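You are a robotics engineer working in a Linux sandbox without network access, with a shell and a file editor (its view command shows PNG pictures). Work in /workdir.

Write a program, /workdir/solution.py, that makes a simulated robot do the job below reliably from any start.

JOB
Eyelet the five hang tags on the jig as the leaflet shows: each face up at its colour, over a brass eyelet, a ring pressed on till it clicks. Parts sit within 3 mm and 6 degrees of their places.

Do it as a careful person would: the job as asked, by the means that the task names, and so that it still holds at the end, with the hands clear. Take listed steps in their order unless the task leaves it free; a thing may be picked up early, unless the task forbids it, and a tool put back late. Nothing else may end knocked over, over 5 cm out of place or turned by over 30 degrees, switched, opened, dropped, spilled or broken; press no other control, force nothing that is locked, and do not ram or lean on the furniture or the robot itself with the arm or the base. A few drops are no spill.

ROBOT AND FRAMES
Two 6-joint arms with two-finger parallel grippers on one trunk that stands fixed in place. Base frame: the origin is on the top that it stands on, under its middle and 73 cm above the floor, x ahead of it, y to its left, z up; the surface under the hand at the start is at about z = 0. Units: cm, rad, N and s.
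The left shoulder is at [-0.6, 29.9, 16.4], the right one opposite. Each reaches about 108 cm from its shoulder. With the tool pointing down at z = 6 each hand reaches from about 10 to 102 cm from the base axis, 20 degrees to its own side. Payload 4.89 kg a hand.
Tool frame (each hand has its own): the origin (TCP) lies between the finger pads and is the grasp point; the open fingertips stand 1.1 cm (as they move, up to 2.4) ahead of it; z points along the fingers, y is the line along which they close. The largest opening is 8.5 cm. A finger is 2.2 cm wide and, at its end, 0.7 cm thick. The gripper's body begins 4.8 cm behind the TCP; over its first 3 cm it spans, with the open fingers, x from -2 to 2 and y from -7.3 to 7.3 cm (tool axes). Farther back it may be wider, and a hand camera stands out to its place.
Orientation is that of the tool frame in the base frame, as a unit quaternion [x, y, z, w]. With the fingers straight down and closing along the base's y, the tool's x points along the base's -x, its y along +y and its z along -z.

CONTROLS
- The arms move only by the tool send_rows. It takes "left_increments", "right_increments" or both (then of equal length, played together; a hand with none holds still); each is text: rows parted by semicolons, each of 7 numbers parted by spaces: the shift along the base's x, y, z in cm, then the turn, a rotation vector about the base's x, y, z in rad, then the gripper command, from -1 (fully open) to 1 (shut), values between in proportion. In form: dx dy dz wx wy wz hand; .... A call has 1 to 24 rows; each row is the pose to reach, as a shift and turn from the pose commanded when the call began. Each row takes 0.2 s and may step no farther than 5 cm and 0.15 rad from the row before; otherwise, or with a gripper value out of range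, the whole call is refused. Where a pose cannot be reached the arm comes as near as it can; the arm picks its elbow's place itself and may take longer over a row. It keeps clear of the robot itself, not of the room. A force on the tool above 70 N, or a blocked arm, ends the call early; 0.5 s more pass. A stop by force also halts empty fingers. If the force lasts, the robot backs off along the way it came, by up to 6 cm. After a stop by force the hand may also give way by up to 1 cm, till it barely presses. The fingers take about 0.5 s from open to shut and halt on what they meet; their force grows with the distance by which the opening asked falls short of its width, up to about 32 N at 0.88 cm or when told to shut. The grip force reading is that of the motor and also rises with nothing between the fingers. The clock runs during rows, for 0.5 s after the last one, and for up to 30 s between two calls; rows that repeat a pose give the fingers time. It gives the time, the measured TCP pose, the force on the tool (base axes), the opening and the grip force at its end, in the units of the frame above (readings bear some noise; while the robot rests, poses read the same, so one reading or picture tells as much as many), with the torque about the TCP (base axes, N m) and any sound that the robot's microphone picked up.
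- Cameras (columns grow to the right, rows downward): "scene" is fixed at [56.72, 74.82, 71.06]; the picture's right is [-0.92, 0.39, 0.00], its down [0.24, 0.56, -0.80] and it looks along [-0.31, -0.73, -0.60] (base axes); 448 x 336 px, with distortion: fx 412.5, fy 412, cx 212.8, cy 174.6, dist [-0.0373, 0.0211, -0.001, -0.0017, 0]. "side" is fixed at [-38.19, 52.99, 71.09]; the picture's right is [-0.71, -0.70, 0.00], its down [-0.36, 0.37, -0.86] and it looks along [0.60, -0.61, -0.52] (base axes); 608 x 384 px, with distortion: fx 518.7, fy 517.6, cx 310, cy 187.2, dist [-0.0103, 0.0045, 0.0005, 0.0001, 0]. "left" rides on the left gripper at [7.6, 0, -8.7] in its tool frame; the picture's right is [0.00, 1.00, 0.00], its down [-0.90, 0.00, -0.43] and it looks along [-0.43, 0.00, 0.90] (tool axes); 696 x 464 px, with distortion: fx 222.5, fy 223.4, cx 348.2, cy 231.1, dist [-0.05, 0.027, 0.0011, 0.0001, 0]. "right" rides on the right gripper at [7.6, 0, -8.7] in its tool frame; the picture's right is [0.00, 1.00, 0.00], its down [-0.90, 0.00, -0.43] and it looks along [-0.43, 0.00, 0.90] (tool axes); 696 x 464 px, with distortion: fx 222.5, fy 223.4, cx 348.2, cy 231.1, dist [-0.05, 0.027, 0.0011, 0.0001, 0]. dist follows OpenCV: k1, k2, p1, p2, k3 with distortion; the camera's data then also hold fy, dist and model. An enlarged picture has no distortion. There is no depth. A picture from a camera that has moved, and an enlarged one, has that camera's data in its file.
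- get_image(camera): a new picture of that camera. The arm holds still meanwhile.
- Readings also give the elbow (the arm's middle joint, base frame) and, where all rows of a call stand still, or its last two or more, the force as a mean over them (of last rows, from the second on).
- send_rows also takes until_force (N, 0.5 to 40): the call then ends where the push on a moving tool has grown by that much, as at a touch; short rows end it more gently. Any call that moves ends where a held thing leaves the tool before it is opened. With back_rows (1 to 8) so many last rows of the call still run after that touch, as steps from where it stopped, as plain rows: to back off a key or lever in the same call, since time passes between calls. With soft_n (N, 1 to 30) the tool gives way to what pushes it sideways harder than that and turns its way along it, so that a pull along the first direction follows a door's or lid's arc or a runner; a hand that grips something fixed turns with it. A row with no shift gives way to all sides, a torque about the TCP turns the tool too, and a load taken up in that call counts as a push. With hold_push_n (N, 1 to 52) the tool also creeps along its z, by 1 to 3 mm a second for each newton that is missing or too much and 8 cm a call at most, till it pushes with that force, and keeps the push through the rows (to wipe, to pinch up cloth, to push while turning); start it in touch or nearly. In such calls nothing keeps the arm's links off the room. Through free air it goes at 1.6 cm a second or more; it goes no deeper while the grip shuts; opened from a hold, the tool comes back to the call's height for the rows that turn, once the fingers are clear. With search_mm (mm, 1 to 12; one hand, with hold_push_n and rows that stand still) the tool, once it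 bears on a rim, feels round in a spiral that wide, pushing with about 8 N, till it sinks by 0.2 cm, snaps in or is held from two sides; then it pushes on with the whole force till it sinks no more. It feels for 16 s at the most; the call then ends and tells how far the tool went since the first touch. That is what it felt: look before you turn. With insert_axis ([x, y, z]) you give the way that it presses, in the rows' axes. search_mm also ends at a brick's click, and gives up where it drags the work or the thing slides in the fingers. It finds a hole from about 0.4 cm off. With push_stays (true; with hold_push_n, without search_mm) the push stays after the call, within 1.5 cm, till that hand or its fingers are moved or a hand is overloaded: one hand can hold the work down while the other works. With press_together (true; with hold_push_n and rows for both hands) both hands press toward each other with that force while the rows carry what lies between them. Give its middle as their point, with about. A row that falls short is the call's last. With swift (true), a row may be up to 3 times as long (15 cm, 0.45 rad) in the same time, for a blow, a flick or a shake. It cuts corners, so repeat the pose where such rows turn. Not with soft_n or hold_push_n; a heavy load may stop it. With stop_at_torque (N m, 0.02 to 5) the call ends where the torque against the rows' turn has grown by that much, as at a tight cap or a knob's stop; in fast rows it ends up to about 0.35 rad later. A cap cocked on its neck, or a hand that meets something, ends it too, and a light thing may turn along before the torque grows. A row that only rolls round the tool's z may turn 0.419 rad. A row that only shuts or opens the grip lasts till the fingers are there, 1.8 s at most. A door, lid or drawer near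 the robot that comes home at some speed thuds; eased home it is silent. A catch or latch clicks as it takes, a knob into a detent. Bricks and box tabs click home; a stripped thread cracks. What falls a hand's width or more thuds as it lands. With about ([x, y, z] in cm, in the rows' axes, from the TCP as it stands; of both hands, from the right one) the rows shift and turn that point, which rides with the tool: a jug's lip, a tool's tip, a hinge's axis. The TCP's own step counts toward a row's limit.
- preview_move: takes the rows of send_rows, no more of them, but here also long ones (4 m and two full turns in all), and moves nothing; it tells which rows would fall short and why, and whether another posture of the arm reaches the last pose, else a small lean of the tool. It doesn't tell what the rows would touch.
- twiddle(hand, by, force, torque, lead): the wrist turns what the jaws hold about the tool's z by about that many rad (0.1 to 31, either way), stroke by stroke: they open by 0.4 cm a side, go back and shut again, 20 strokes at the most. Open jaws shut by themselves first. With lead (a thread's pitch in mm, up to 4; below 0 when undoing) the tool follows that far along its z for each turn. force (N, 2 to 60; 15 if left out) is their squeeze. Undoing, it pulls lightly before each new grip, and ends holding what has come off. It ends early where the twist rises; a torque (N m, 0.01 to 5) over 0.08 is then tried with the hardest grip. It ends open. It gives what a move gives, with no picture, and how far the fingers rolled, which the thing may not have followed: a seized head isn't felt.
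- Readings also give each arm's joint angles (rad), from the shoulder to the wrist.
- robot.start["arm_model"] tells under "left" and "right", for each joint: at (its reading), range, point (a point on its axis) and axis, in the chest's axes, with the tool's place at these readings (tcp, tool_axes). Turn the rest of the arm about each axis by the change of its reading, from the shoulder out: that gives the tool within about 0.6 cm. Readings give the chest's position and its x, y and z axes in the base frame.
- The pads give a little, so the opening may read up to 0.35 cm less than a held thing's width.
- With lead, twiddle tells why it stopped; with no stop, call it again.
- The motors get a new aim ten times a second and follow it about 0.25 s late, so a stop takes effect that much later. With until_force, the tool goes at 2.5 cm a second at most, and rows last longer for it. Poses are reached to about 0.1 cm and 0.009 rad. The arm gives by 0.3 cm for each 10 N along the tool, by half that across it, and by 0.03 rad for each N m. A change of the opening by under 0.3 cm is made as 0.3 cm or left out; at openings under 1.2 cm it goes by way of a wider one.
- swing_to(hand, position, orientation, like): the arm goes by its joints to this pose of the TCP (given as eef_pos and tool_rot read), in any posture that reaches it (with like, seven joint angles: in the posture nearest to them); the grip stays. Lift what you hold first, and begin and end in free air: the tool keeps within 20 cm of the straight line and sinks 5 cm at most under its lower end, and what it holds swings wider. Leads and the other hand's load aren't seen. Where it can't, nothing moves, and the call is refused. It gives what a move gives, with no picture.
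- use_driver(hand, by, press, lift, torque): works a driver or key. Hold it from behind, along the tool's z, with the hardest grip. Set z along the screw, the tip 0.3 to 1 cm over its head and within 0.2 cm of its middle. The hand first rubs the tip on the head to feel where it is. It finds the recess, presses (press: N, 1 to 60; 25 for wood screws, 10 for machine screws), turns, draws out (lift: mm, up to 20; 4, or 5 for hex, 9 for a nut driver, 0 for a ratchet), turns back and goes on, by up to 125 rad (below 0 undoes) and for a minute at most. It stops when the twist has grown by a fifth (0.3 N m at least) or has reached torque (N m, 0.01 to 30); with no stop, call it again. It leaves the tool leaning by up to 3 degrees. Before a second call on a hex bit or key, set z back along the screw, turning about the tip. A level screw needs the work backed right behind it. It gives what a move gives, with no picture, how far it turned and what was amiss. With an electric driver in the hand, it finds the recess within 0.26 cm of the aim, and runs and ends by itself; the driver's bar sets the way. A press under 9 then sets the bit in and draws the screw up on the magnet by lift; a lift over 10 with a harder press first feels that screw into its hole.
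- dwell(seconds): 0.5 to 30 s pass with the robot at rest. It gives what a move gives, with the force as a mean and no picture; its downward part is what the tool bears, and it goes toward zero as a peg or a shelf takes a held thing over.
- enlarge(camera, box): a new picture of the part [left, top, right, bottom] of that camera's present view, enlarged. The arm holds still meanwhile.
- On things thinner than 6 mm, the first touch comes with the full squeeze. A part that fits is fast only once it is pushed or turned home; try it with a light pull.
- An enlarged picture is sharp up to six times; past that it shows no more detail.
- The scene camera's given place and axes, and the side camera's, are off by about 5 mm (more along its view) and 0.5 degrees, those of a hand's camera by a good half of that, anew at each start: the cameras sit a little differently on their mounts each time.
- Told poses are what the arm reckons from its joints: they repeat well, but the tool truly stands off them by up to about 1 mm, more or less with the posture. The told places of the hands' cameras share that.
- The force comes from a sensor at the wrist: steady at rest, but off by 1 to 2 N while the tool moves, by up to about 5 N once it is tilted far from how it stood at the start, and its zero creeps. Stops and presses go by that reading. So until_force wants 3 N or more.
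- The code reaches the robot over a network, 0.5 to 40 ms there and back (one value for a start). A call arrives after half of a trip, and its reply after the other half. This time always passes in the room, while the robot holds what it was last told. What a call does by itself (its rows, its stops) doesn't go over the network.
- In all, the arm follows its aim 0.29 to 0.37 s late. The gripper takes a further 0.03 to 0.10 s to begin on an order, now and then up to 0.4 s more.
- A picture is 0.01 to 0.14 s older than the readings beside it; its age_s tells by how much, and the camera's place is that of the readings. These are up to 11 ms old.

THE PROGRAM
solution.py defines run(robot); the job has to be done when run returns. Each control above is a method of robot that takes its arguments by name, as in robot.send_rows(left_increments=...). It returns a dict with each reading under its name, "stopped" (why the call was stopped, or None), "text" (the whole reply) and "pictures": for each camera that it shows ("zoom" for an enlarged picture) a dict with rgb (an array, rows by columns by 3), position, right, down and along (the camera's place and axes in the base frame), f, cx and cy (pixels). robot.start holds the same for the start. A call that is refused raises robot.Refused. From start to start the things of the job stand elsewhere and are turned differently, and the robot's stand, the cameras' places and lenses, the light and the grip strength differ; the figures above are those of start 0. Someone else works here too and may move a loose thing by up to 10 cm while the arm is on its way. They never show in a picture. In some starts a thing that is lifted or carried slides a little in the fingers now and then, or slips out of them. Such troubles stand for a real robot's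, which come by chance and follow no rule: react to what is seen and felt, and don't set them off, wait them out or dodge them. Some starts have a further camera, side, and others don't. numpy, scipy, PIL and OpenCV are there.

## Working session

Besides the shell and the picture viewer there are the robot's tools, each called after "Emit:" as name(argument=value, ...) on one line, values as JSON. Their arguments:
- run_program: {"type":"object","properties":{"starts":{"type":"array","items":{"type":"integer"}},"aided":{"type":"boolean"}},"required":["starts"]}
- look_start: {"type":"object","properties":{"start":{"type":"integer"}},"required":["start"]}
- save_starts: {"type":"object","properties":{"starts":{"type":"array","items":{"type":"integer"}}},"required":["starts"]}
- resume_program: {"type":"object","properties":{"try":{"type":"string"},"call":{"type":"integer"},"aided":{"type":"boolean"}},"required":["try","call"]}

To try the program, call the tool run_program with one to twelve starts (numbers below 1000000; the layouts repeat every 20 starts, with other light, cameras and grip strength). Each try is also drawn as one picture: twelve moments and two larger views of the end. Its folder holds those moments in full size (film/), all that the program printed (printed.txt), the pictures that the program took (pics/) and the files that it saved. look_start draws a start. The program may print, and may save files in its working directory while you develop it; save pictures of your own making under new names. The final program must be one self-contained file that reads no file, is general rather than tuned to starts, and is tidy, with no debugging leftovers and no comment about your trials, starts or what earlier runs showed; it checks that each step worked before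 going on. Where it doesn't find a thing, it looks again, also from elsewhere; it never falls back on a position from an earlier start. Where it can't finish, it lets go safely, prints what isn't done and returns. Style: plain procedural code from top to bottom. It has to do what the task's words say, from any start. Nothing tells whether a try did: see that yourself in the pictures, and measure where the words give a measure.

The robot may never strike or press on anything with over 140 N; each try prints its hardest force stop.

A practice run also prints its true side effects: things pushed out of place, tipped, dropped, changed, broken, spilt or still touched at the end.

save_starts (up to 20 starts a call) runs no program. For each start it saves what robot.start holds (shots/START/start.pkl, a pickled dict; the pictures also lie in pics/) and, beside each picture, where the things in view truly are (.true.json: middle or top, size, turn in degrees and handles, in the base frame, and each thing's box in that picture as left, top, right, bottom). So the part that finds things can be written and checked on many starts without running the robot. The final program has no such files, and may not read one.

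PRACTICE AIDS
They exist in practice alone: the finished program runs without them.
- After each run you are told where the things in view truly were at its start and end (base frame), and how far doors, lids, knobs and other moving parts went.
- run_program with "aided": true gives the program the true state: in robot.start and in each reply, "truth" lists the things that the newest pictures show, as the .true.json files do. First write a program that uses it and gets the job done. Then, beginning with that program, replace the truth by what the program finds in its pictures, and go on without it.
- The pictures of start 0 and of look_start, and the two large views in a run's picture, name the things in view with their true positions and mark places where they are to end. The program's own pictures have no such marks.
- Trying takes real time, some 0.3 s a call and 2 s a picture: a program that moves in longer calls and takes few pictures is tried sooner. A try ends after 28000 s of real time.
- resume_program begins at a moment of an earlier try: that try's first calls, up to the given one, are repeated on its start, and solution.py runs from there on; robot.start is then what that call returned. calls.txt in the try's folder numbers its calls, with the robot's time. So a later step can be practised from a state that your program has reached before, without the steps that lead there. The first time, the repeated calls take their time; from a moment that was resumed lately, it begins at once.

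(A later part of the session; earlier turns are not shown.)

Emit:
run_program(starts=[0,21,42,8], aided=true)

```text
start 0: the program ran to its end; ended at 118 s after 76 calls; force stops 0; side effects: none; picture: runs/007_start0/film.png
truly, at the start (base frame, cm): eyelet jig middle [26.7, 0.7, 2.3], turned 41.0 degrees; brass eyelet middle [23.8, -18.6, 1.2], turned 43.0 degrees; red hang tag middle [23.8, 28.2, 1.6], turned -87.0 degrees; brass eyelet middle [16.3, -23.6, 1.2], turned 29.0 degrees; yellow hang tag middle [36.8, 21.0, 1.6], turned -92.0 degrees; brass eyelet middle [17.2, -36.1, 1.2], turned 40.0 degrees; green hang tag middle [23.8, 35.4, 1.6], turned -88.0 degrees; brass eyelet middle [26.3, -22.5, 1.2], turned -90.0 degrees; blue hang tag middle [23.8, 21.0, 1.6], turned -93.0 degrees; brass eyelet middle [26.6, -32.7, 1.2], turned -49.0 degrees; white hang tag middle [36.8, 28.2, 1.6], turned -89.0 degrees; black snap ring middle [29.9, -18.4, 1.1], turned 82.0 degrees; black snap ring middle [32.3, -28.0, 1.1], turned -90.0 degrees; black snap ring middle [32.7, -39.4, 1.1], turned -7.0 degrees; black snap ring middle [41.6, -21.8, 1.1], turned -16.0 degrees; black snap ring middle [42.2, -29.4, 1.1], turned -73.0 degrees
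truly, at the end (base frame, cm): eyelet jig middle [26.7, 0.7, 2.3], turned 41.0 degrees; brass eyelet middle [23.8, -18.6, 1.2], turned 43.0 degrees; red hang tag middle [23.8, 28.2, 1.6], turned -87.0 degrees; brass eyelet middle [16.3, -23.6, 1.2], turned 29.0 degrees; yellow hang tag middle [36.8, 21.0, 1.6], turned -92.0 degrees; brass eyelet middle [17.2, -36.1, 1.2], turned 40.0 degrees; green hang tag middle [23.8, 35.4, 1.6], turned -88.0 degrees; brass eyelet middle [26.3, -22.5, 1.2], turned -90.0 degrees; blue hang tag middle [23.8, 21.0, 1.6], turned -93.0 degrees; brass eyelet middle [26.6, -32.7, 1.2], turned -49.0 degrees; white hang tag middle [36.8, 28.2, 1.6], turned -89.0 degrees; black snap ring middle [29.9, -18.4, 1.1], turned 82.0 degrees; black snap ring middle [32.3, -28.0, 1.1], turned -90.0 degrees; black snap ring middle [32.7, -39.4, 1.1], turned -7.0 degrees; black snap ring middle [41.6, -21.8, 1.1], turned -16.0 degrees; black snap ring middle [42.2, -29.4, 1.1], turned -73.0 degrees
t_torque: [-0.03, 0.01, 0.0]
right_width: 1.2
right_grasp_force: 0.0
right_joint angles: [0.834, 0.22, 0.0, 2.185, 2.405, 1.574, 0.827]
right_elbow: [11.69, -34.7, 57.89]
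right joints allow a turn about the tool's z of: [2.094, -3.84]
chest position: [0.0, -0.01, 16.4]
chest axes: [[1.0, 0.0, 0.0], [0.0, 1.0, 0.0], [0.0, 0.0, 1.0]]
stopped in row 11 (right hand): the force on the tool changed by as much as was asked; the commanded pose now lies on the row's line, as far along as the tool got
touch 1.2 [26.7, 0.7, 4.61] [-0.3, 0.1, 0.9] 2.449782604586021
   t103.9 r n2 [26.7  0.7  7.2] err [0.03 0.   0.01] F [-0.3, 0.1, 0.4] w 1.2 0.1   
   t105.5 r n3 [26.73  0.7   7.21] err [ 0.    0.   -0.01] F [-0.1, 0.0, 0.4] w 4.19 0.0   {'left_mean force': [-0.04, 0.31, -0.33], 'right_mean force': [-0.22, 0.04, 0.29]}
   t106.5 r n2 [26.7  0.7  5.4] err [-0.01 -0.04  0.01] F [-0.3, 0.0, 0.8] w 4.19 0.1   
   t109.6 r n17 [26.7  0.7  3.9] err [-0.02 -0.01  0.52] F [-0.6, 0.6, 1.0] w 4.19 0.0 {'until_force': 4} stopped in row 13 (right hand): the force on the tool changed by as much as was asked; the commanded pose now lies on the row's line, as far along as the tool got 
t: 109.6
left_eef_pos: [40.03, 40.01, 35.01]
left_tool_rot: [-0.001, 1.0, 0.0, -0.002]
left_force: [-0.1, 0.4, -0.5]
left_ft_torque: [-0.06, 0.0, 0.01]
left_width: 8.51
left_grasp_force: 0.1
left_joint angles: [-0.344, -0.426, 0.0, 1.89, 1.463, 1.571, -0.342]
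left_elbow: [-10.29, 35.4, 55.11]
right_eef_pos: [26.68, 0.69, 4.42]
right_tool_rot: [0.001, 1.0, 0.0, 0.002]
right_force: [-0.6, 0.6, 1.0]
right_ft_torque: [0.03, -0.02, 0.01]
right_width: 4.19
right_grasp_force: 0.0
right_joint angles: [0.836, 0.222, 0.0, 2.19, 2.416, 1.574, 0.838]
right_elbow: [11.8, -34.59, 57.89]
right joints allow a turn about the tool's z of: [2.094, -3.84]
chest position: [0.0, -0.01, 16.4]
chest axes: [[1.0, 0.0, 0.0], [0.0, 1.0, 0.0], [0.0, 0.0, 1.0]]
stopped in row 13 (right hand): the force on the tool changed by as much as was asked; the commanded pose now lies on the row's line, as far along as the tool got
touch 4.2 [26.69, 0.69, 4.44] [-0.5, 0.4, 1.1] 2.2385444838874413
   t111.7 r n2 [26.7  0.7  7.2] err [-0.02  0.02  0.01] F [-0.3, 0.8, 0.2] w 4.19 0.1   
   t113.3 r n3 [26.68  0.72  7.21] err [ 0.    0.   -0.01] F [-0.4, 0.9, 0.4] w 8.51 0.1   {'left_mean force': [-0.03, 0.27, -0.36], 'right_mean force': [-0.38, 0.62, 0.32]}
   t117.9 r n20 [ 40. -42.  35.] err [0.05 0.   0.05] F [-0.2, 0.8, 0.6] w 8.51 0.1

start 21: the program ran to its end; ended at 61 s after 32 calls; force stops 0; side effects: none; picture: runs/007_start21/film.png
truly, at the start (base frame, cm): eyelet jig middle [24.5, 0.5, 2.1], turned 8.0 degrees; brass eyelet middle [10.1, -21.6, 0.6], turned 69.0 degrees; red hang tag middle [23.8, 28.2, 1.6], turned -87.0 degrees; brass eyelet middle [0.2, -25.2, 0.6], turned -137.0 degrees; yellow hang tag middle [36.8, 21.0, 1.6], turned -92.0 degrees; brass eyelet middle [24.2, -34.6, 1.2], turned -7.0 degrees; green hang tag middle [23.8, 35.4, 1.6], turned -88.0 degrees; brass eyelet middle [26.3, -22.5, 1.2], turned -90.0 degrees; blue hang tag middle [23.8, 21.0, 1.6], turned -93.0 degrees; brass eyelet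 middle [27.0, -29.0, 1.2], turned 87.0 degrees; white hang tag middle [36.8, 28.2, 1.6], turned -89.0 degrees; black snap ring middle [32.3, -22.5, 1.1], turned -90.0 degrees; black snap ring middle [32.3, -28.0, 1.1], turned -90.0 degrees; black snap ring middle [30.3, -35.4, 1.1], turned 73.0 degrees; black snap ring middle [39.9, -20.7, 1.1], turned -166.0 degrees; black snap ring middle [39.9, -31.5, 1.1], turned -87.0 degrees
truly, at the end (base frame, cm): eyelet jig middle [24.5, 0.5, 2.1], turned 8.0 degrees; brass eyelet middle [10.1, -21.6, 0.6], turned 69.0 degrees; red hang tag middle [23.8, 28.2, 1.6], turned -87.0 degrees; brass eyelet middle [0.2, -25.2, 0.6], turned -137.0 degrees; yellow hang tag middle [36.8, 21.0, 1.6], turned -92.0 degrees; brass eyelet middle [24.2, -34.6, 1.2], turned -7.0 degrees; green hang tag middle [23.8, 35.4, 1.6], turned -88.0 degrees; brass eyelet middle [26.3, -22.5, 1.2], turned -90.0 degrees; blue hang tag middle [23.8, 21.0, 1.6], turned -93.0 degrees; brass eyelet middle [27.0, -29.0, 1.2], turned 87.0 degrees; white hang tag middle [36.8, 28.2, 1.6], turned -89.0 degrees; black snap ring middle [32.3, -22.5, 1.1], turned -90.0 degrees; black snap ring middle [32.3, -28.0, 1.1], turned -90.0 degrees; black snap ring middle [30.3, -35.4, 1.1], turned 73.0 degrees; black snap ring middle [39.9, -20.7, 1.1], turned -166.0 degrees; black snap ring middle [39.9, -31.5, 1.1], turned -87.0 degrees
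   t5.0 l n21 [40. 40. 35.] err [-0.03  0.04  0.01] F [-0.1, -0.3, 0.2] w 8.51 0.1   
   t7.1 r n7 [ 40. -42.  35.] err [-0.03  0.   -0.02] F [0.7, -0.4, 0.7] w 8.51 0.0   
   t10.6 l n14 [24.5  0.5 24.2] err [-0.02 -0.04 -0.05] F [0.3, -0.2, -0.2] w 8.51 0.0   
   t13.7 l n12 [24.5  0.5 14.2] err [0.05 0.03 0.07] F [0.0, -0.3, 0.5] w 8.51 0.1   
told-read [-0.039  0.057 -0.037  0.003 -0.001 -0.   ]
   t16.8 l n12 [24.5  0.5  9.2] err [ 0.   -0.02 -0.03] F [0.4, -0.4, 0.5] w 8.51 0.0   
told-read [ 0.016 -0.006 -0.024  0.     0.001 -0.   ]
   t20.2 l n13 [24.5  0.5 14.2] err [-0.02 -0.01 -0.02] F [-0.1, 0.0, -0.7] w 8.51 0.0   
told-read [-0.088 -0.052 -0.025  0.004  0.003  0.001]
   t23.3 l n12 [24.5  0.5  9.2] err [0.03 0.   0.  ] F [0.2, 0.1, 0.5] w 8.51 0.1   
told-read [-0.133 -0.002 -0.011  0.004  0.001 -0.   ]
   t27.7 l n18 [24.51  0.5   9.98] err [ 0.02  0.05 -0.01] F [0.4, -0.7, -0.5] w 8.51 0.0   
   t29.6 l n6 [24.5  0.5 10.2] err [-0.05 -0.04  0.07] F [0.0, -0.3, -0.8] w 8.51 0.1   
   t33.9 l n18 [40. 40. 35.] err [ 0.02  0.04 -0.03] F [0.4, -0.5, -0.7] w 8.51 0.1   
   t37.6 r n15 [24.5  0.5 24.2] err [-0.02  0.06  0.04] F [0.0, -0.5, 0.3] w 8.51 0.0   
   t42.0 r n18 [24.5   0.51 15.63] err [ 0.01 -0.05 -0.01] F [0.2, -0.1, 1.2] w 8.51 0.1   
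   t43.5 r n4 [24.5  0.5 14.2] err [ 0.01 -0.03  0.  ] F [0.1, -0.4, 0.1] w 8.51 0.2   
told-read [-0.012  0.051 -0.006  0.004 -0.     0.001]
   t46.6 r n12 [24.5  0.5  9.2] err [ 0.04 -0.01 -0.04] F [0.1, -0.1, 0.5] w 8.51 0.0   
told-read [ 0.008  0.037  0.007  0.001 -0.001  0.001]
   t50.0 r n13 [24.5  0.5 14.2] err [0.   0.05 0.03] F [-0.7, -0.8, -0.1] w 8.51 0.1   
told-read [-0.018  0.018 -0.018  0.001  0.002  0.   ]
   t53.1 r n12 [24.5  0.5  9.2] err [-0.02 -0.01  0.02] F [0.5, 0.1, 0.8] w 8.51 0.0   
told-read [-0.023  0.029 -0.027  0.001  0.002 -0.   ]
   t56.6 r n14 [24.5  0.5 10.2] err [-0.05 -0.03 -0.02] F [-0.3, -0.3, -0.3] w 8.51 0.0   
   t61.4 r n20 [ 40. -42.  35.] err [ 0.04 -0.03  0.02] F [0.2, -0.3, -0.2] w 8.51 0.0

start 42: the program ran to its end; ended at 62 s after 32 calls; force stops 0; side effects: none; picture: runs/007_start42/film.png
truly, at the start (base frame, cm): eyelet jig middle [28.9, 6.9, 2.2], turned 144.0 degrees; brass eyelet middle [21.4, -18.3, 1.2], turned -18.0 degrees; red hang tag middle [28.8, 33.2, 1.6], turned -87.0 degrees; brass eyelet middle [15.9, -16.9, 0.6], turned -100.0 degrees; yellow hang tag middle [41.8, 26.0, 1.6], turned -92.0 degrees; brass eyelet middle [23.2, -32.3, 1.2], turned 44.0 degrees; green hang tag middle [28.8, 40.4, 1.6], turned -88.0 degrees; brass eyelet middle [27.4, -17.2, 1.2], turned -143.0 degrees; blue hang tag middle [28.8, 26.0, 1.6], turned -93.0 degrees; brass eyelet middle [31.3, -23.0, 1.2], turned -90.0 degrees; white hang tag middle [41.8, 33.2, 1.6], turned -89.0 degrees; black snap ring middle [34.9, -15.4, 1.1], turned 70.0 degrees; black snap ring middle [36.0, -22.8, 1.1], turned -90.0 degrees; black snap ring middle [33.4, -31.5, 1.1], turned 174.0 degrees; black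 snap ring middle [42.6, -16.1, 1.1], turned 171.0 degrees; black snap ring middle [43.6, -26.2, 1.1], turned 14.0 degrees
truly, at the end (base frame, cm): eyelet jig middle [28.9, 6.9, 2.2], turned 144.0 degrees; brass eyelet middle [21.4, -18.3, 1.2], turned -18.0 degrees; red hang tag middle [28.8, 33.2, 1.6], turned -87.0 degrees; brass eyelet middle [15.9, -16.9, 0.6], turned -100.0 degrees; yellow hang tag middle [41.8, 26.0, 1.6], turned -92.0 degrees; brass eyelet middle [23.2, -32.3, 1.2], turned 44.0 degrees; green hang tag middle [28.8, 40.4, 1.6], turned -88.0 degrees; brass eyelet middle [27.4, -17.2, 1.2], turned -143.0 degrees; blue hang tag middle [28.8, 26.0, 1.6], turned -93.0 degrees; brass eyelet middle [31.3, -23.0, 1.2], turned -90.0 degrees; white hang tag middle [41.8, 33.2, 1.6], turned -89.0 degrees; black snap ring middle [34.9, -15.4, 1.1], turned 70.0 degrees; black snap ring middle [36.0, -22.8, 1.1], turned -90.0 degrees; black snap ring middle [33.4, -31.5, 1.1], turned 174.0 degrees; black snap ring middle [42.6, -16.1, 1.1], turned 171.0 degrees; black snap ring middle [43.6, -26.2, 1.1], turned 14.0 degrees
   t4.3 l n18 [40. 40. 35.] err [-0.03  0.03 -0.03] F [0.2, 0.2, 0.0] w 8.52 0.2   
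   t7.5 r n12 [ 40. -42.  35.] err [-0.02  0.06 -0.01] F [-0.2, 0.3, -0.4] w 8.52 0.1   
   t10.6 l n12 [28.9  6.9 24.2] err [-0.01 -0.02  0.02] F [-0.1, 0.3, 0.0] w 8.52 0.1   
   t13.7 l n12 [28.9  6.9 14.2] err [ 0.   -0.01  0.  ] F [0.0, 0.2, 0.8] w 8.52 0.1   
told-read [-0.026 -0.062  0.017  0.001 -0.001 -0.001]
   t16.9 l n12 [28.9  6.9  9.2] err [ 0.    0.01 -0.01] F [-0.1, 0.2, -0.2] w 8.52 0.0   
told-read [ 0.019 -0.004  0.019 -0.001 -0.002  0.001]
   t20.4 l n13 [28.9  6.9 14.2] err [ 0.02  0.02 -0.03] F [0.1, -0.1, -0.2] w 8.52 0.0   
told-read [ 0.077 -0.033  0.017 -0.003 -0.002  0.   ]
   t23.5 l n12 [28.9  6.9  9.2] err [0.02 0.   0.02] F [0.3, 0.4, 0.1] w 8.52 0.1   
told-read [ 0.077 -0.13   0.018 -0.002 -0.002  0.   ]
   t28.0 l n18 [28.9   6.9   9.99] err [ 0.05  0.   -0.03] F [0.0, 0.7, -0.2] w 8.52 0.0   
   t29.9 l n6 [28.9  6.9 10.2] err [-0.07 -0.01  0.02] F [0.5, 0.5, -0.2] w 8.52 0.1   
   t33.8 l n16 [40. 40. 35.] err [0.01 0.03 0.01] F [0.0, 0.0, 0.1] w 8.52 0.1   
   t37.7 r n16 [28.9  6.9 24.2] err [-0.04  0.02 -0.02] F [0.1, -0.5, 0.3] w 8.52 0.0   
   t42.1 r n18 [28.89  6.9  15.63] err [ 0.01 -0.07 -0.01] F [0.4, -0.1, 0.3] w 8.52 0.1   
   t43.6 r n4 [28.9  6.9 14.2] err [0.05 0.06 0.05] F [0.3, 0.2, 0.6] w 8.52 0.0   
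told-read [-0.013 -0.041 -0.031 -0.002 -0.     0.001]
   t46.8 r n12 [28.9  6.9  9.2] err [ 0.02 -0.03 -0.01] F [0.5, -0.1, 0.3] w 8.52 0.1   
told-read [ 0.004 -0.029 -0.038 -0.    -0.    -0.001]
   t50.2 r n13 [28.9  6.9 14.2] err [-0.01 -0.05  0.02] F [0.0, -0.2, 0.2] w 8.52 0.1   
told-read [ 0.005 -0.014  0.003  0.    -0.001  0.   ]
   t53.4 r n12 [28.9  6.9  9.2] err [-0.02  0.03  0.02] F [0.4, -0.1, 0.3] w 8.52 0.0   
told-read [-0.001  0.023 -0.013 -0.002 -0.003  0.001]
   t57.0 r n14 [28.9  6.9 10.2] err [-0.03 -0.01 -0.02] F [-0.1, 0.7, -0.2] w 8.52 0.0   
   t61.9 r n21 [ 40. -42.  35.] err [ 0.03 -0.01 -0.07] F [0.3, 0.2, -0.3] w 8.52 0.1

start 8: the program ran to its end; ended at 60 s after 32 calls; force stops 0; side effects: none; picture: runs/007_start8/film.png
truly, at the start (base frame, cm): eyelet jig middle [24.6, -1.0, 2.3], turned -90.0 degrees; brass eyelet middle [16.0, -21.5, 1.2], turned -46.0 degrees; red hang tag middle [23.8, 28.2, 1.6], turned -87.0 degrees; brass eyelet middle [4.2, -20.6, 0.6], turned -17.0 degrees; yellow hang tag middle [36.8, 21.0, 1.6], turned -92.0 degrees; brass eyelet middle [14.8, -32.2, 0.9], turned -86.0 degrees; green hang tag middle [23.8, 35.4, 1.6], turned -88.0 degrees; brass eyelet middle [26.3, -22.5, 1.2], turned -90.0 degrees; blue hang tag middle [23.8, 21.0, 1.6], turned -93.0 degrees; brass eyelet middle [26.3, -28.0, 1.2], turned -90.0 degrees; white hang tag middle [36.8, 28.2, 1.6], turned -89.0 degrees; black snap ring middle [32.3, -22.5, 1.1], turned -90.0 degrees; black snap ring middle [32.3, -28.0, 1.1], turned -90.0 degrees; black snap ring middle [27.9, -36.8, 1.1], turned -28.0 degrees; black snap ring middle [41.4, -19.6, 1.1], turned -46.0 degrees; black snap ring middle [37.8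, -30.3, 1.1], turned -76.0 degrees
truly, at the end (base frame, cm): eyelet jig middle [24.6, -1.0, 2.3], turned -90.0 degrees; brass eyelet middle [16.0, -21.5, 1.2], turned -46.0 degrees; red hang tag middle [23.8, 28.2, 1.6], turned -87.0 degrees; brass eyelet middle [4.2, -20.6, 0.6], turned -17.0 degrees; yellow hang tag middle [36.8, 21.0, 1.6], turned -92.0 degrees; brass eyelet middle [14.8, -32.2, 0.9], turned -86.0 degrees; green hang tag middle [23.8, 35.4, 1.6], turned -88.0 degrees; brass eyelet middle [26.3, -22.5, 1.2], turned -90.0 degrees; blue hang tag middle [23.8, 21.0, 1.6], turned -93.0 degrees; brass eyelet middle [26.3, -28.0, 1.2], turned -90.0 degrees; white hang tag middle [36.8, 28.2, 1.6], turned -89.0 degrees; black snap ring middle [32.3, -22.5, 1.1], turned -90.0 degrees; black snap ring middle [32.3, -28.0, 1.1], turned -90.0 degrees; black snap ring middle [27.9, -36.8, 1.1], turned -28.0 degrees; black snap ring middle [41.4, -19.6, 1.1], turned -46.0 degrees; black snap ring middle [37.8, -30.3, 1.1], turned -76.0 degrees
   t4.9 l n21 [40. 40. 35.] err [-0.03  0.04  0.02] F [-0.1, 0.1, 0.2] w 8.51 0.0   
   t7.1 r n8 [ 40. -42.  35.] err [0.03 0.05 0.03] F [-0.4, -0.8, 0.2] w 8.51 0.1   
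   t10.6 l n14 [24.6 -1.  24.2] err [-0.05 -0.02  0.04] F [0.1, 0.4, 0.0] w 8.51 0.0   
   t13.7 l n12 [24.6 -1.  14.2] err [ 0.08 -0.02 -0.06] F [-0.1, 0.4, 0.3] w 8.51 0.0   
told-read [-0.032  0.054  0.01  -0.002 -0.003 -0.001]
   t16.8 l n12 [24.6 -1.   9.2] err [ 0.04 -0.01 -0.01] F [0.0, 0.0, 0.1] w 8.51 0.0   
told-read [ 0.004  0.027 -0.002 -0.001  0.     0.001]
   t20.1 l n13 [24.6 -1.  14.2] err [-0.05  0.05  0.  ] F [0.2, -0.2, 0.2] w 8.51 0.1   
told-read [ 0.002 -0.079 -0.048  0.002 -0.001 -0.   ]
   t23.2 l n12 [24.6 -1.   9.2] err [0.01 0.   0.02] F [0.2, 0.3, 0.1] w 8.51 0.1   
told-read [-0.061 -0.043 -0.055  0.002 -0.004  0.   ]
   t27.5 l n18 [24.6  -1.    9.99] err [ 0.03 -0.02  0.01] F [0.2, 0.3, -0.2] w 8.51 0.1   
   t29.4 l n6 [24.6 -1.  10.2] err [-0.03  0.01 -0.03] F [0.0, 0.5, 0.0] w 8.51 0.0   
   t33.8 l n19 [40. 40. 35.] err [-0.04  0.    0.  ] F [-0.2, -0.2, 0.1] w 8.51 0.0   
   t37.2 r n14 [24.6 -1.  24.2] err [-0.07 -0.03 -0.04] F [-0.1, -0.3, 0.7] w 8.51 0.0   
   t41.5 r n18 [24.59 -1.   15.62] err [ 0.06 -0.03  0.04] F [-0.5, 0.3, 0.8] w 8.51 0.0   
   t43.0 r n4 [24.6 -1.  14.2] err [-0.05  0.02  0.02] F [-0.5, -0.1, 0.8] w 8.51 0.0   
told-read [ 0.061  0.07  -0.066  0.002 -0.004 -0.   ]
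   t46.1 r n12 [24.6 -1.   9.2] err [ 0.03  0.02 -0.05] F [-0.2, 0.0, 0.7] w 8.51 0.2   
told-read [ 0.049  0.008 -0.02  -0.001 -0.005 -0.   ]
   t49.4 r n13 [24.6 -1.  14.2] err [ 0.02 -0.03  0.  ] F [-0.1, 0.2, 0.0] w 8.51 0.0   
told-read [-0.027 -0.018 -0.008  0.002 -0.    -0.001]
   t52.5 r n12 [24.6 -1.   9.2] err [-0.01  0.01  0.01] F [-0.4, 0.3, 0.7] w 8.51 0.1   
told-read [-0.029  0.036 -0.038  0.003 -0.    -0.001]
   t56.0 r n14 [24.6 -1.  10.2] err [-0.05  0.   -0.03] F [0.2, -0.1, 0.0] w 8.51 0.1   
   t60.5 r n19 [ 40. -42.  35.] err [0.01 0.04 0.05] F [-0.4, 0.0, -0.2] w 8.51 0.1
```

```bash
cd /workdir; ls; ls dev dev/src runs; cat dev/build.sh; cat dev/src/00_head.py dev/src/10_geometry.py dev/src/20_shapes.py
```

```text
__pycache__
dev
pics
runs
shots
solution.py
start0
dev:
base.py
build.sh
dbg.py
exp1.py
geo.py
geo_jig.py
geo_parts.py
lay.py
lay2.py
lib.py
m.png
m2.png
mont.py
rect.py
sc0.png
sc1.png
src
t1.py

dev/src:
00_head.py
10_geometry.py
20_shapes.py
30_vision.py
40_motion.py

runs:
002_start0
003_start26
004_start0
005_start7
006_start0
007_start0
007_start21
007_start42
007_start8
#!/bin/bash
# build.sh [extra files]: concatenates the sources (and development extras) into solution.py
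cd /workdir; cat dev/src/*.py "$@" > solution.py; python3 -m py_compile solution.py && wc -l solution.py
"""Eyelets five hang tags on the jig: eyelets onto the pins, tags over them, rings pressed on.

Units are cm, rad and N. Everything is found with the two hand cameras, by fitting shapes to edges.
"""
import cv2
import numpy as np
from numpy.linalg import inv
from scipy.optimize import linear_sum_assignment
from scipy.spatial.transform import Rotation

UP = np.array([0.0, 0.0, 1.0])

# Sizes of the parts.
FLANGE_R, FLANGE_H = 1.08, 0.2
BARREL_R, SHOULDER_H, LIP_R, BORE_R, EYELET_H = 0.595, 1.09, 0.51, 0.41, 1.2
RING_R, RING_BORE_R, RING_H = 1.08, 0.645, 0.9
TAG_W, TAG_H, TAG_NOSE, TAG_TAIL, TAG_CUT, HOLE_R = 4.2, 0.2, 1.5, 8.3, 0.9, 0.655
MAT_H, STAND_H = 0.6, 0.9

# Sizes of the jig, from the middle of its plate's top.
PLATE_HALF, PLATE_H = (16.5, 6.4), 1.6
STATION_X = 6.4 * np.arange(-2, 3)
ANVIL_Y, ANVIL_R, ANVIL_H, PIN_R, PIN_TOP = 3.75, 1.29, 0.8, 0.37, 1.7
REST_Y, REST_HALF, REST_H, EAR_X = -3.65, (2.7, 0.59), 0.98, 2.45
PATCH_AT, PATCH_HALF = (-1.2, -5.55), (1.0, 0.73)

EDGE_ERROR = 2.0  # px; generous, as neighbouring edge points err together
HANDS = ("left", "right")
FULL_OPENING = 8.5


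# ---------------------------------------------------------------- poses (4 x 4 matrices)

def frame(position=(0, 0, 0), turn=(0, 0, 0)):
    pose = np.eye(4)
    pose[:3, :3] = Rotation.from_rotvec(turn).as_matrix()
    pose[:3, 3] = position
    return pose


def carry(pose, points):
    return np.asarray(points, float) @ pose[:3, :3].T + pose[:3, 3]


def shifted(pose, shift):
    return frame(shift) @ pose


def nudged(pose, step):
    """The pose shifted by step[:3] and turned about its own origin by step[3:6], in base axes."""
    return frame(pose[:3, 3] + step[:3], step[3:6]) @ frame(-pose[:3, 3]) @ pose


def change(old, new):
    """The step with which nudged() takes old to new."""
    turn = Rotation.from_matrix(new[:3, :3] @ old[:3, :3].T).as_rotvec()
    return np.r_[new[:3, 3] - old[:3, 3], turn]


def direction(angle):
    return np.array([np.cos(angle), np.sin(angle), 0.0])


def bearing(vector):
    return np.arctan2(vector[1], vector[0])


def wrapped(angle):
    return (angle + np.pi) % (2 * np.pi) - np.pi


def tilt(pose):
    return np.arccos(np.clip(pose[2, 2], -1, 1))


def apart(a, b):
    """Level distance between two poses."""
    return np.hypot(*(a[:2, 3] - b[:2, 3]))


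def tool_pose(position, yaw, pitch=0.0):
    """Fingers down and the camera behind them as seen along yaw; pitch leans the wrist forward."""
    return frame(position, (0, 0, yaw)) @ frame(turn=(0, np.pi + pitch, 0))


def tool_yaw(tool):
    return bearing(tool[:3, 1]) - np.pi / 2


# ---------------------------------------------------------------- shapes of the things
# A shape holds points on its rims (place, outward normal, which way the adjoining flat face looks,
# whether the rim shows even where it is no outline), its round walls, and solids that hide things.

def round_rim(radius, z, face, crease=False, hole=False, at=(0, 0), count=36):
    angle = np.arange(count) * 2 * np.pi / count
    out = np.c_[np.cos(angle), np.sin(angle), 0 * angle]
    return np.c_[out * radius + (*at, z), -out if hole else out, np.tile((face, crease), (count, 1))]


def straight_rim(corners, z, face, crease=False, spacing=0.4, inset=0.2):
    """Rim of a polygon whose corners run anticlockwise."""
    rows = []
    for a, b in zip(np.array(corners, float), np.roll(corners, -1, axis=0)):
        length = np.linalg.norm(b - a)
        along = (b - a) / length
        for s in np.linspace(inset, length - inset, max(2, int(length / spacing))):
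            rows.append([*(a + s * along), z, along[1], -along[0], 0, face, crease])
    return np.array(rows)


def rectangle(x, y, half_x, half_y):
    return [(x - half_x, y - half_y), (x + half_x, y - half_y), (x + half_x, y + half_y), (x - half_x, y + half_y)]


def block(low, high, bore=-1.0):
    return np.eye(4), np.array(low, float), np.array(high, float), bore, np.inf


def tube(bore, radius, z0, z1, at=(0, 0)):
    return frame((*at, 0)), np.array([-radius, -radius, z0]), np.array([radius, radius, z1]), bore, radius


def solids_at(solids, pose):
    return [(pose @ solid[0], *solid[1:]) for solid in solids]


def eyelet_shape():
    """Origin under the flange, z up the barrel."""
    rims = [round_rim(FLANGE_R, 0, -1, count=48), round_rim(FLANGE_R, FLANGE_H, 1, count=48),
            round_rim(BARREL_R, FLANGE_H, -1, count=24), round_rim(BARREL_R, SHOULDER_H, 1, True, count=24),
            round_rim(LIP_R, EYELET_H, 1, True, count=24), round_rim(BORE_R, EYELET_H, 1, True, True),
            round_rim(BORE_R, 0, -1, True, True, count=24)]
    solids = [tube(BORE_R, FLANGE_R, 0, FLANGE_H), tube(BORE_R, BARREL_R, 0, SHOULDER_H),
              tube(BORE_R, LIP_R, 0, EYELET_H)]
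    return dict(rims=np.vstack(rims), walls=[(BARREL_R, FLANGE_H, SHOULDER_H)], solids=solids, size=1.3, level=0.6)


def ring_shape():
    """Origin in the middle of the lower face."""
    rims = [round_rim(RING_R, 0, -1, True, count=48), round_rim(RING_R, RING_H, 1, True, count=48),
            round_rim(RING_BORE_R, 0, -1, True, True), round_rim(RING_BORE_R, RING_H, 1, True, True)]
    return dict(rims=np.vstack(rims), walls=[(RING_R, 0, RING_H)], solids=[tube(RING_BORE_R, RING_R, 0, RING_H)],
                size=1.3, level=0.45)


def tag_shape():
    """Origin under the hole, x toward the pointed end."""
    half = TAG_W / 2
    outline = [(-TAG_TAIL, -half), (TAG_NOSE - TAG_CUT, -half), (TAG_NOSE, TAG_CUT - half),
               (TAG_NOSE, half - TAG_CUT), (TAG_NOSE - TAG_CUT, half), (-TAG_TAIL, half)]
    rims = [straight_rim(outline, z, face, spacing=0.25, inset=0.35) for z, face in ((0, -1), (TAG_H, 1))]
    rims += [round_rim(HOLE_R, z, face, hole=True) for z, face in ((0, -1), (TAG_H, 1))]
    solids = [block((-TAG_TAIL, -half, 0), (TAG_NOSE - TAG_CUT, half, TAG_H), HOLE_R),
              block((0, TAG_CUT - half, 0), (TAG_NOSE, half - TAG_CUT, TAG_H), HOLE_R)]
    return dict(rims=np.vstack(rims), walls=[], solids=solids, size=8.7, level=TAG_H)


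def jig_shape():
    """Origin in the middle of the plate's top, x along the row, y from the rests toward the anvils."""
    rims = [straight_rim(rectangle(0, 0, *PLATE_HALF), -0.03, 1, spacing=0.8, inset=0.6)]
    solids = [block((-PLATE_HALF[0], -PLATE_HALF[1], -PLATE_H), (*PLATE_HALF, -0.03))]
    for x in STATION_X:
        rest = rectangle(x, REST_Y, *REST_HALF)
        rims += [round_rim(ANVIL_R, z, face, at=(x, ANVIL_Y), count=24) for z, face in ((0, -1), (ANVIL_H, 1))]
        rims += [straight_rim(rest, 0, -1, inset=0.3), straight_rim(rest, REST_H, 1, inset=0.3),
                 straight_rim(rectangle(x + PATCH_AT[0], PATCH_AT[1], *PATCH_HALF), 0, 1, True, inset=0.3)]
        solids += [tube(-1, ANVIL_R, 0, ANVIL_H, (x, ANVIL_Y)), tube(-1, PIN_R, 0, PIN_TOP, (x, ANVIL_Y)),
                   block((*rest[0], 0), (*rest[2], REST_H))]
        for ear in (x - EAR_X, x + EAR_X):
            solids.append(block((ear - 0.4, rest[0][1] - 0.1, 0.6), (ear + 0.4, rest[2][1] + 0.1, PIN_TOP)))
    return dict(rims=np.vstack(rims), walls=[], solids=solids, size=18.0, level=0.3)


SHAPES = {"eyelet": eyelet_shape(), "ring": ring_shape(), "tag": tag_shape(), "jig": jig_shape()}


def finger_tip(opening):
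    """How far the fingertips stand ahead of the TCP: each finger swings on a link."""
    return np.sqrt(5.75 ** 2 - (opening / 2 - 0.55) ** 2) - 3.3


def gripper_solids(opening, margin=0.0):
    """Pads, finger backs and body in the tool frame."""
    tip, gap = finger_tip(opening), opening / 2
    parts = [((-2.0, -7.3, -8.0), (2.0, 7.3, -4.8))]
    for low, high in (((-1.1, gap, tip - 3.8), (1.1, gap + 0.75, tip)),
                      ((-0.75, gap + 0.7, tip - 3.8), (0.75, gap + 1.4, tip - 0.55)),
                      ((-1.9, min(gap, 1.0), -8.0), (1.9, 7.3, tip - 4.4)),
                      ((-1.4, gap, tip - 5.0), (1.4, gap + 2.2, tip - 3.2))):
        parts += [(low, high), ((low[0], -high[1], low[2]), (high[0], -low[1], high[2]))]
    return [block(np.array(low) - margin, np.array(high) + margin) for low, high in parts]


def hidden(points, eye, solids):
    """Which points a solid hides from the eye."""
    covered = np.zeros(len(points), bool)
    for pose, low, high, bore, radius in solids:
        start = (points - pose[:3, 3]) @ pose[:3, :3]
        ray = (eye - points) @ pose[:3, :3] + 1e-9
        a, b = (low + 0.01 - start) / ray, (high - 0.01 - start) / ray
        first, last = np.maximum(np.minimum(a, b).max(1), 0), np.minimum(np.maximum(a, b).min(1), 1)
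        hit = first < last
        if hit.any() and (bore > 0 or np.isfinite(radius)):
            start, ray = start[:, :2], ray[:, :2]
            nearest = np.clip(-(start * ray).sum(1) / (ray * ray).sum(1), first, last)
            near, enter, leave = (np.linalg.norm(start + t[:, None] * ray, axis=1) for t in (nearest, first, last))
            hit &= (near < radius - 0.01) & (np.maximum(enter, leave) > bore + 0.01)
        covered |= hit
    return covered


def shown_edges(shape, pose, eye, blockers=()):
    """Points and tangents, in the shape's frame, of the edges that the eye sees."""
    own_eye = carry(inv(pose), eye)
    rims = shape["rims"]
    sight = own_eye - rims[:, :3]
    side, flat = (sight * rims[:, 3:6]).sum(1) > 0, sight[:, 2] * rims[:, 6] > 0
    rims = rims[(side ^ flat) | (side & flat & (rims[:, 7] > 0))]
    points, tangents = [rims[:, :3]], [np.cross(UP, rims[:, 3:6])]
    away = np.hypot(*own_eye[:2])
    for radius, z0, z1 in shape["walls"]:
        if away > 3 * radius:
            heights = np.linspace(z0 + 0.12, z1 - 0.12, 2 + int(5 * away / np.linalg.norm(own_eye)))
            for turn in np.array([-1, 1]) * np.arccos(radius / away):
                points.append(radius * direction(bearing(own_eye) + turn) + heights[:, None] * UP)
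                tangents.append(np.tile(UP, (len(heights), 1)))
    points, tangents = np.vstack(points), np.vstack(tangents)
    seen = ~hidden(points, own_eye, shape["solids"]) & ~hidden(carry(pose, points), eye, blockers)
    return points[seen], tangents[seen]
```

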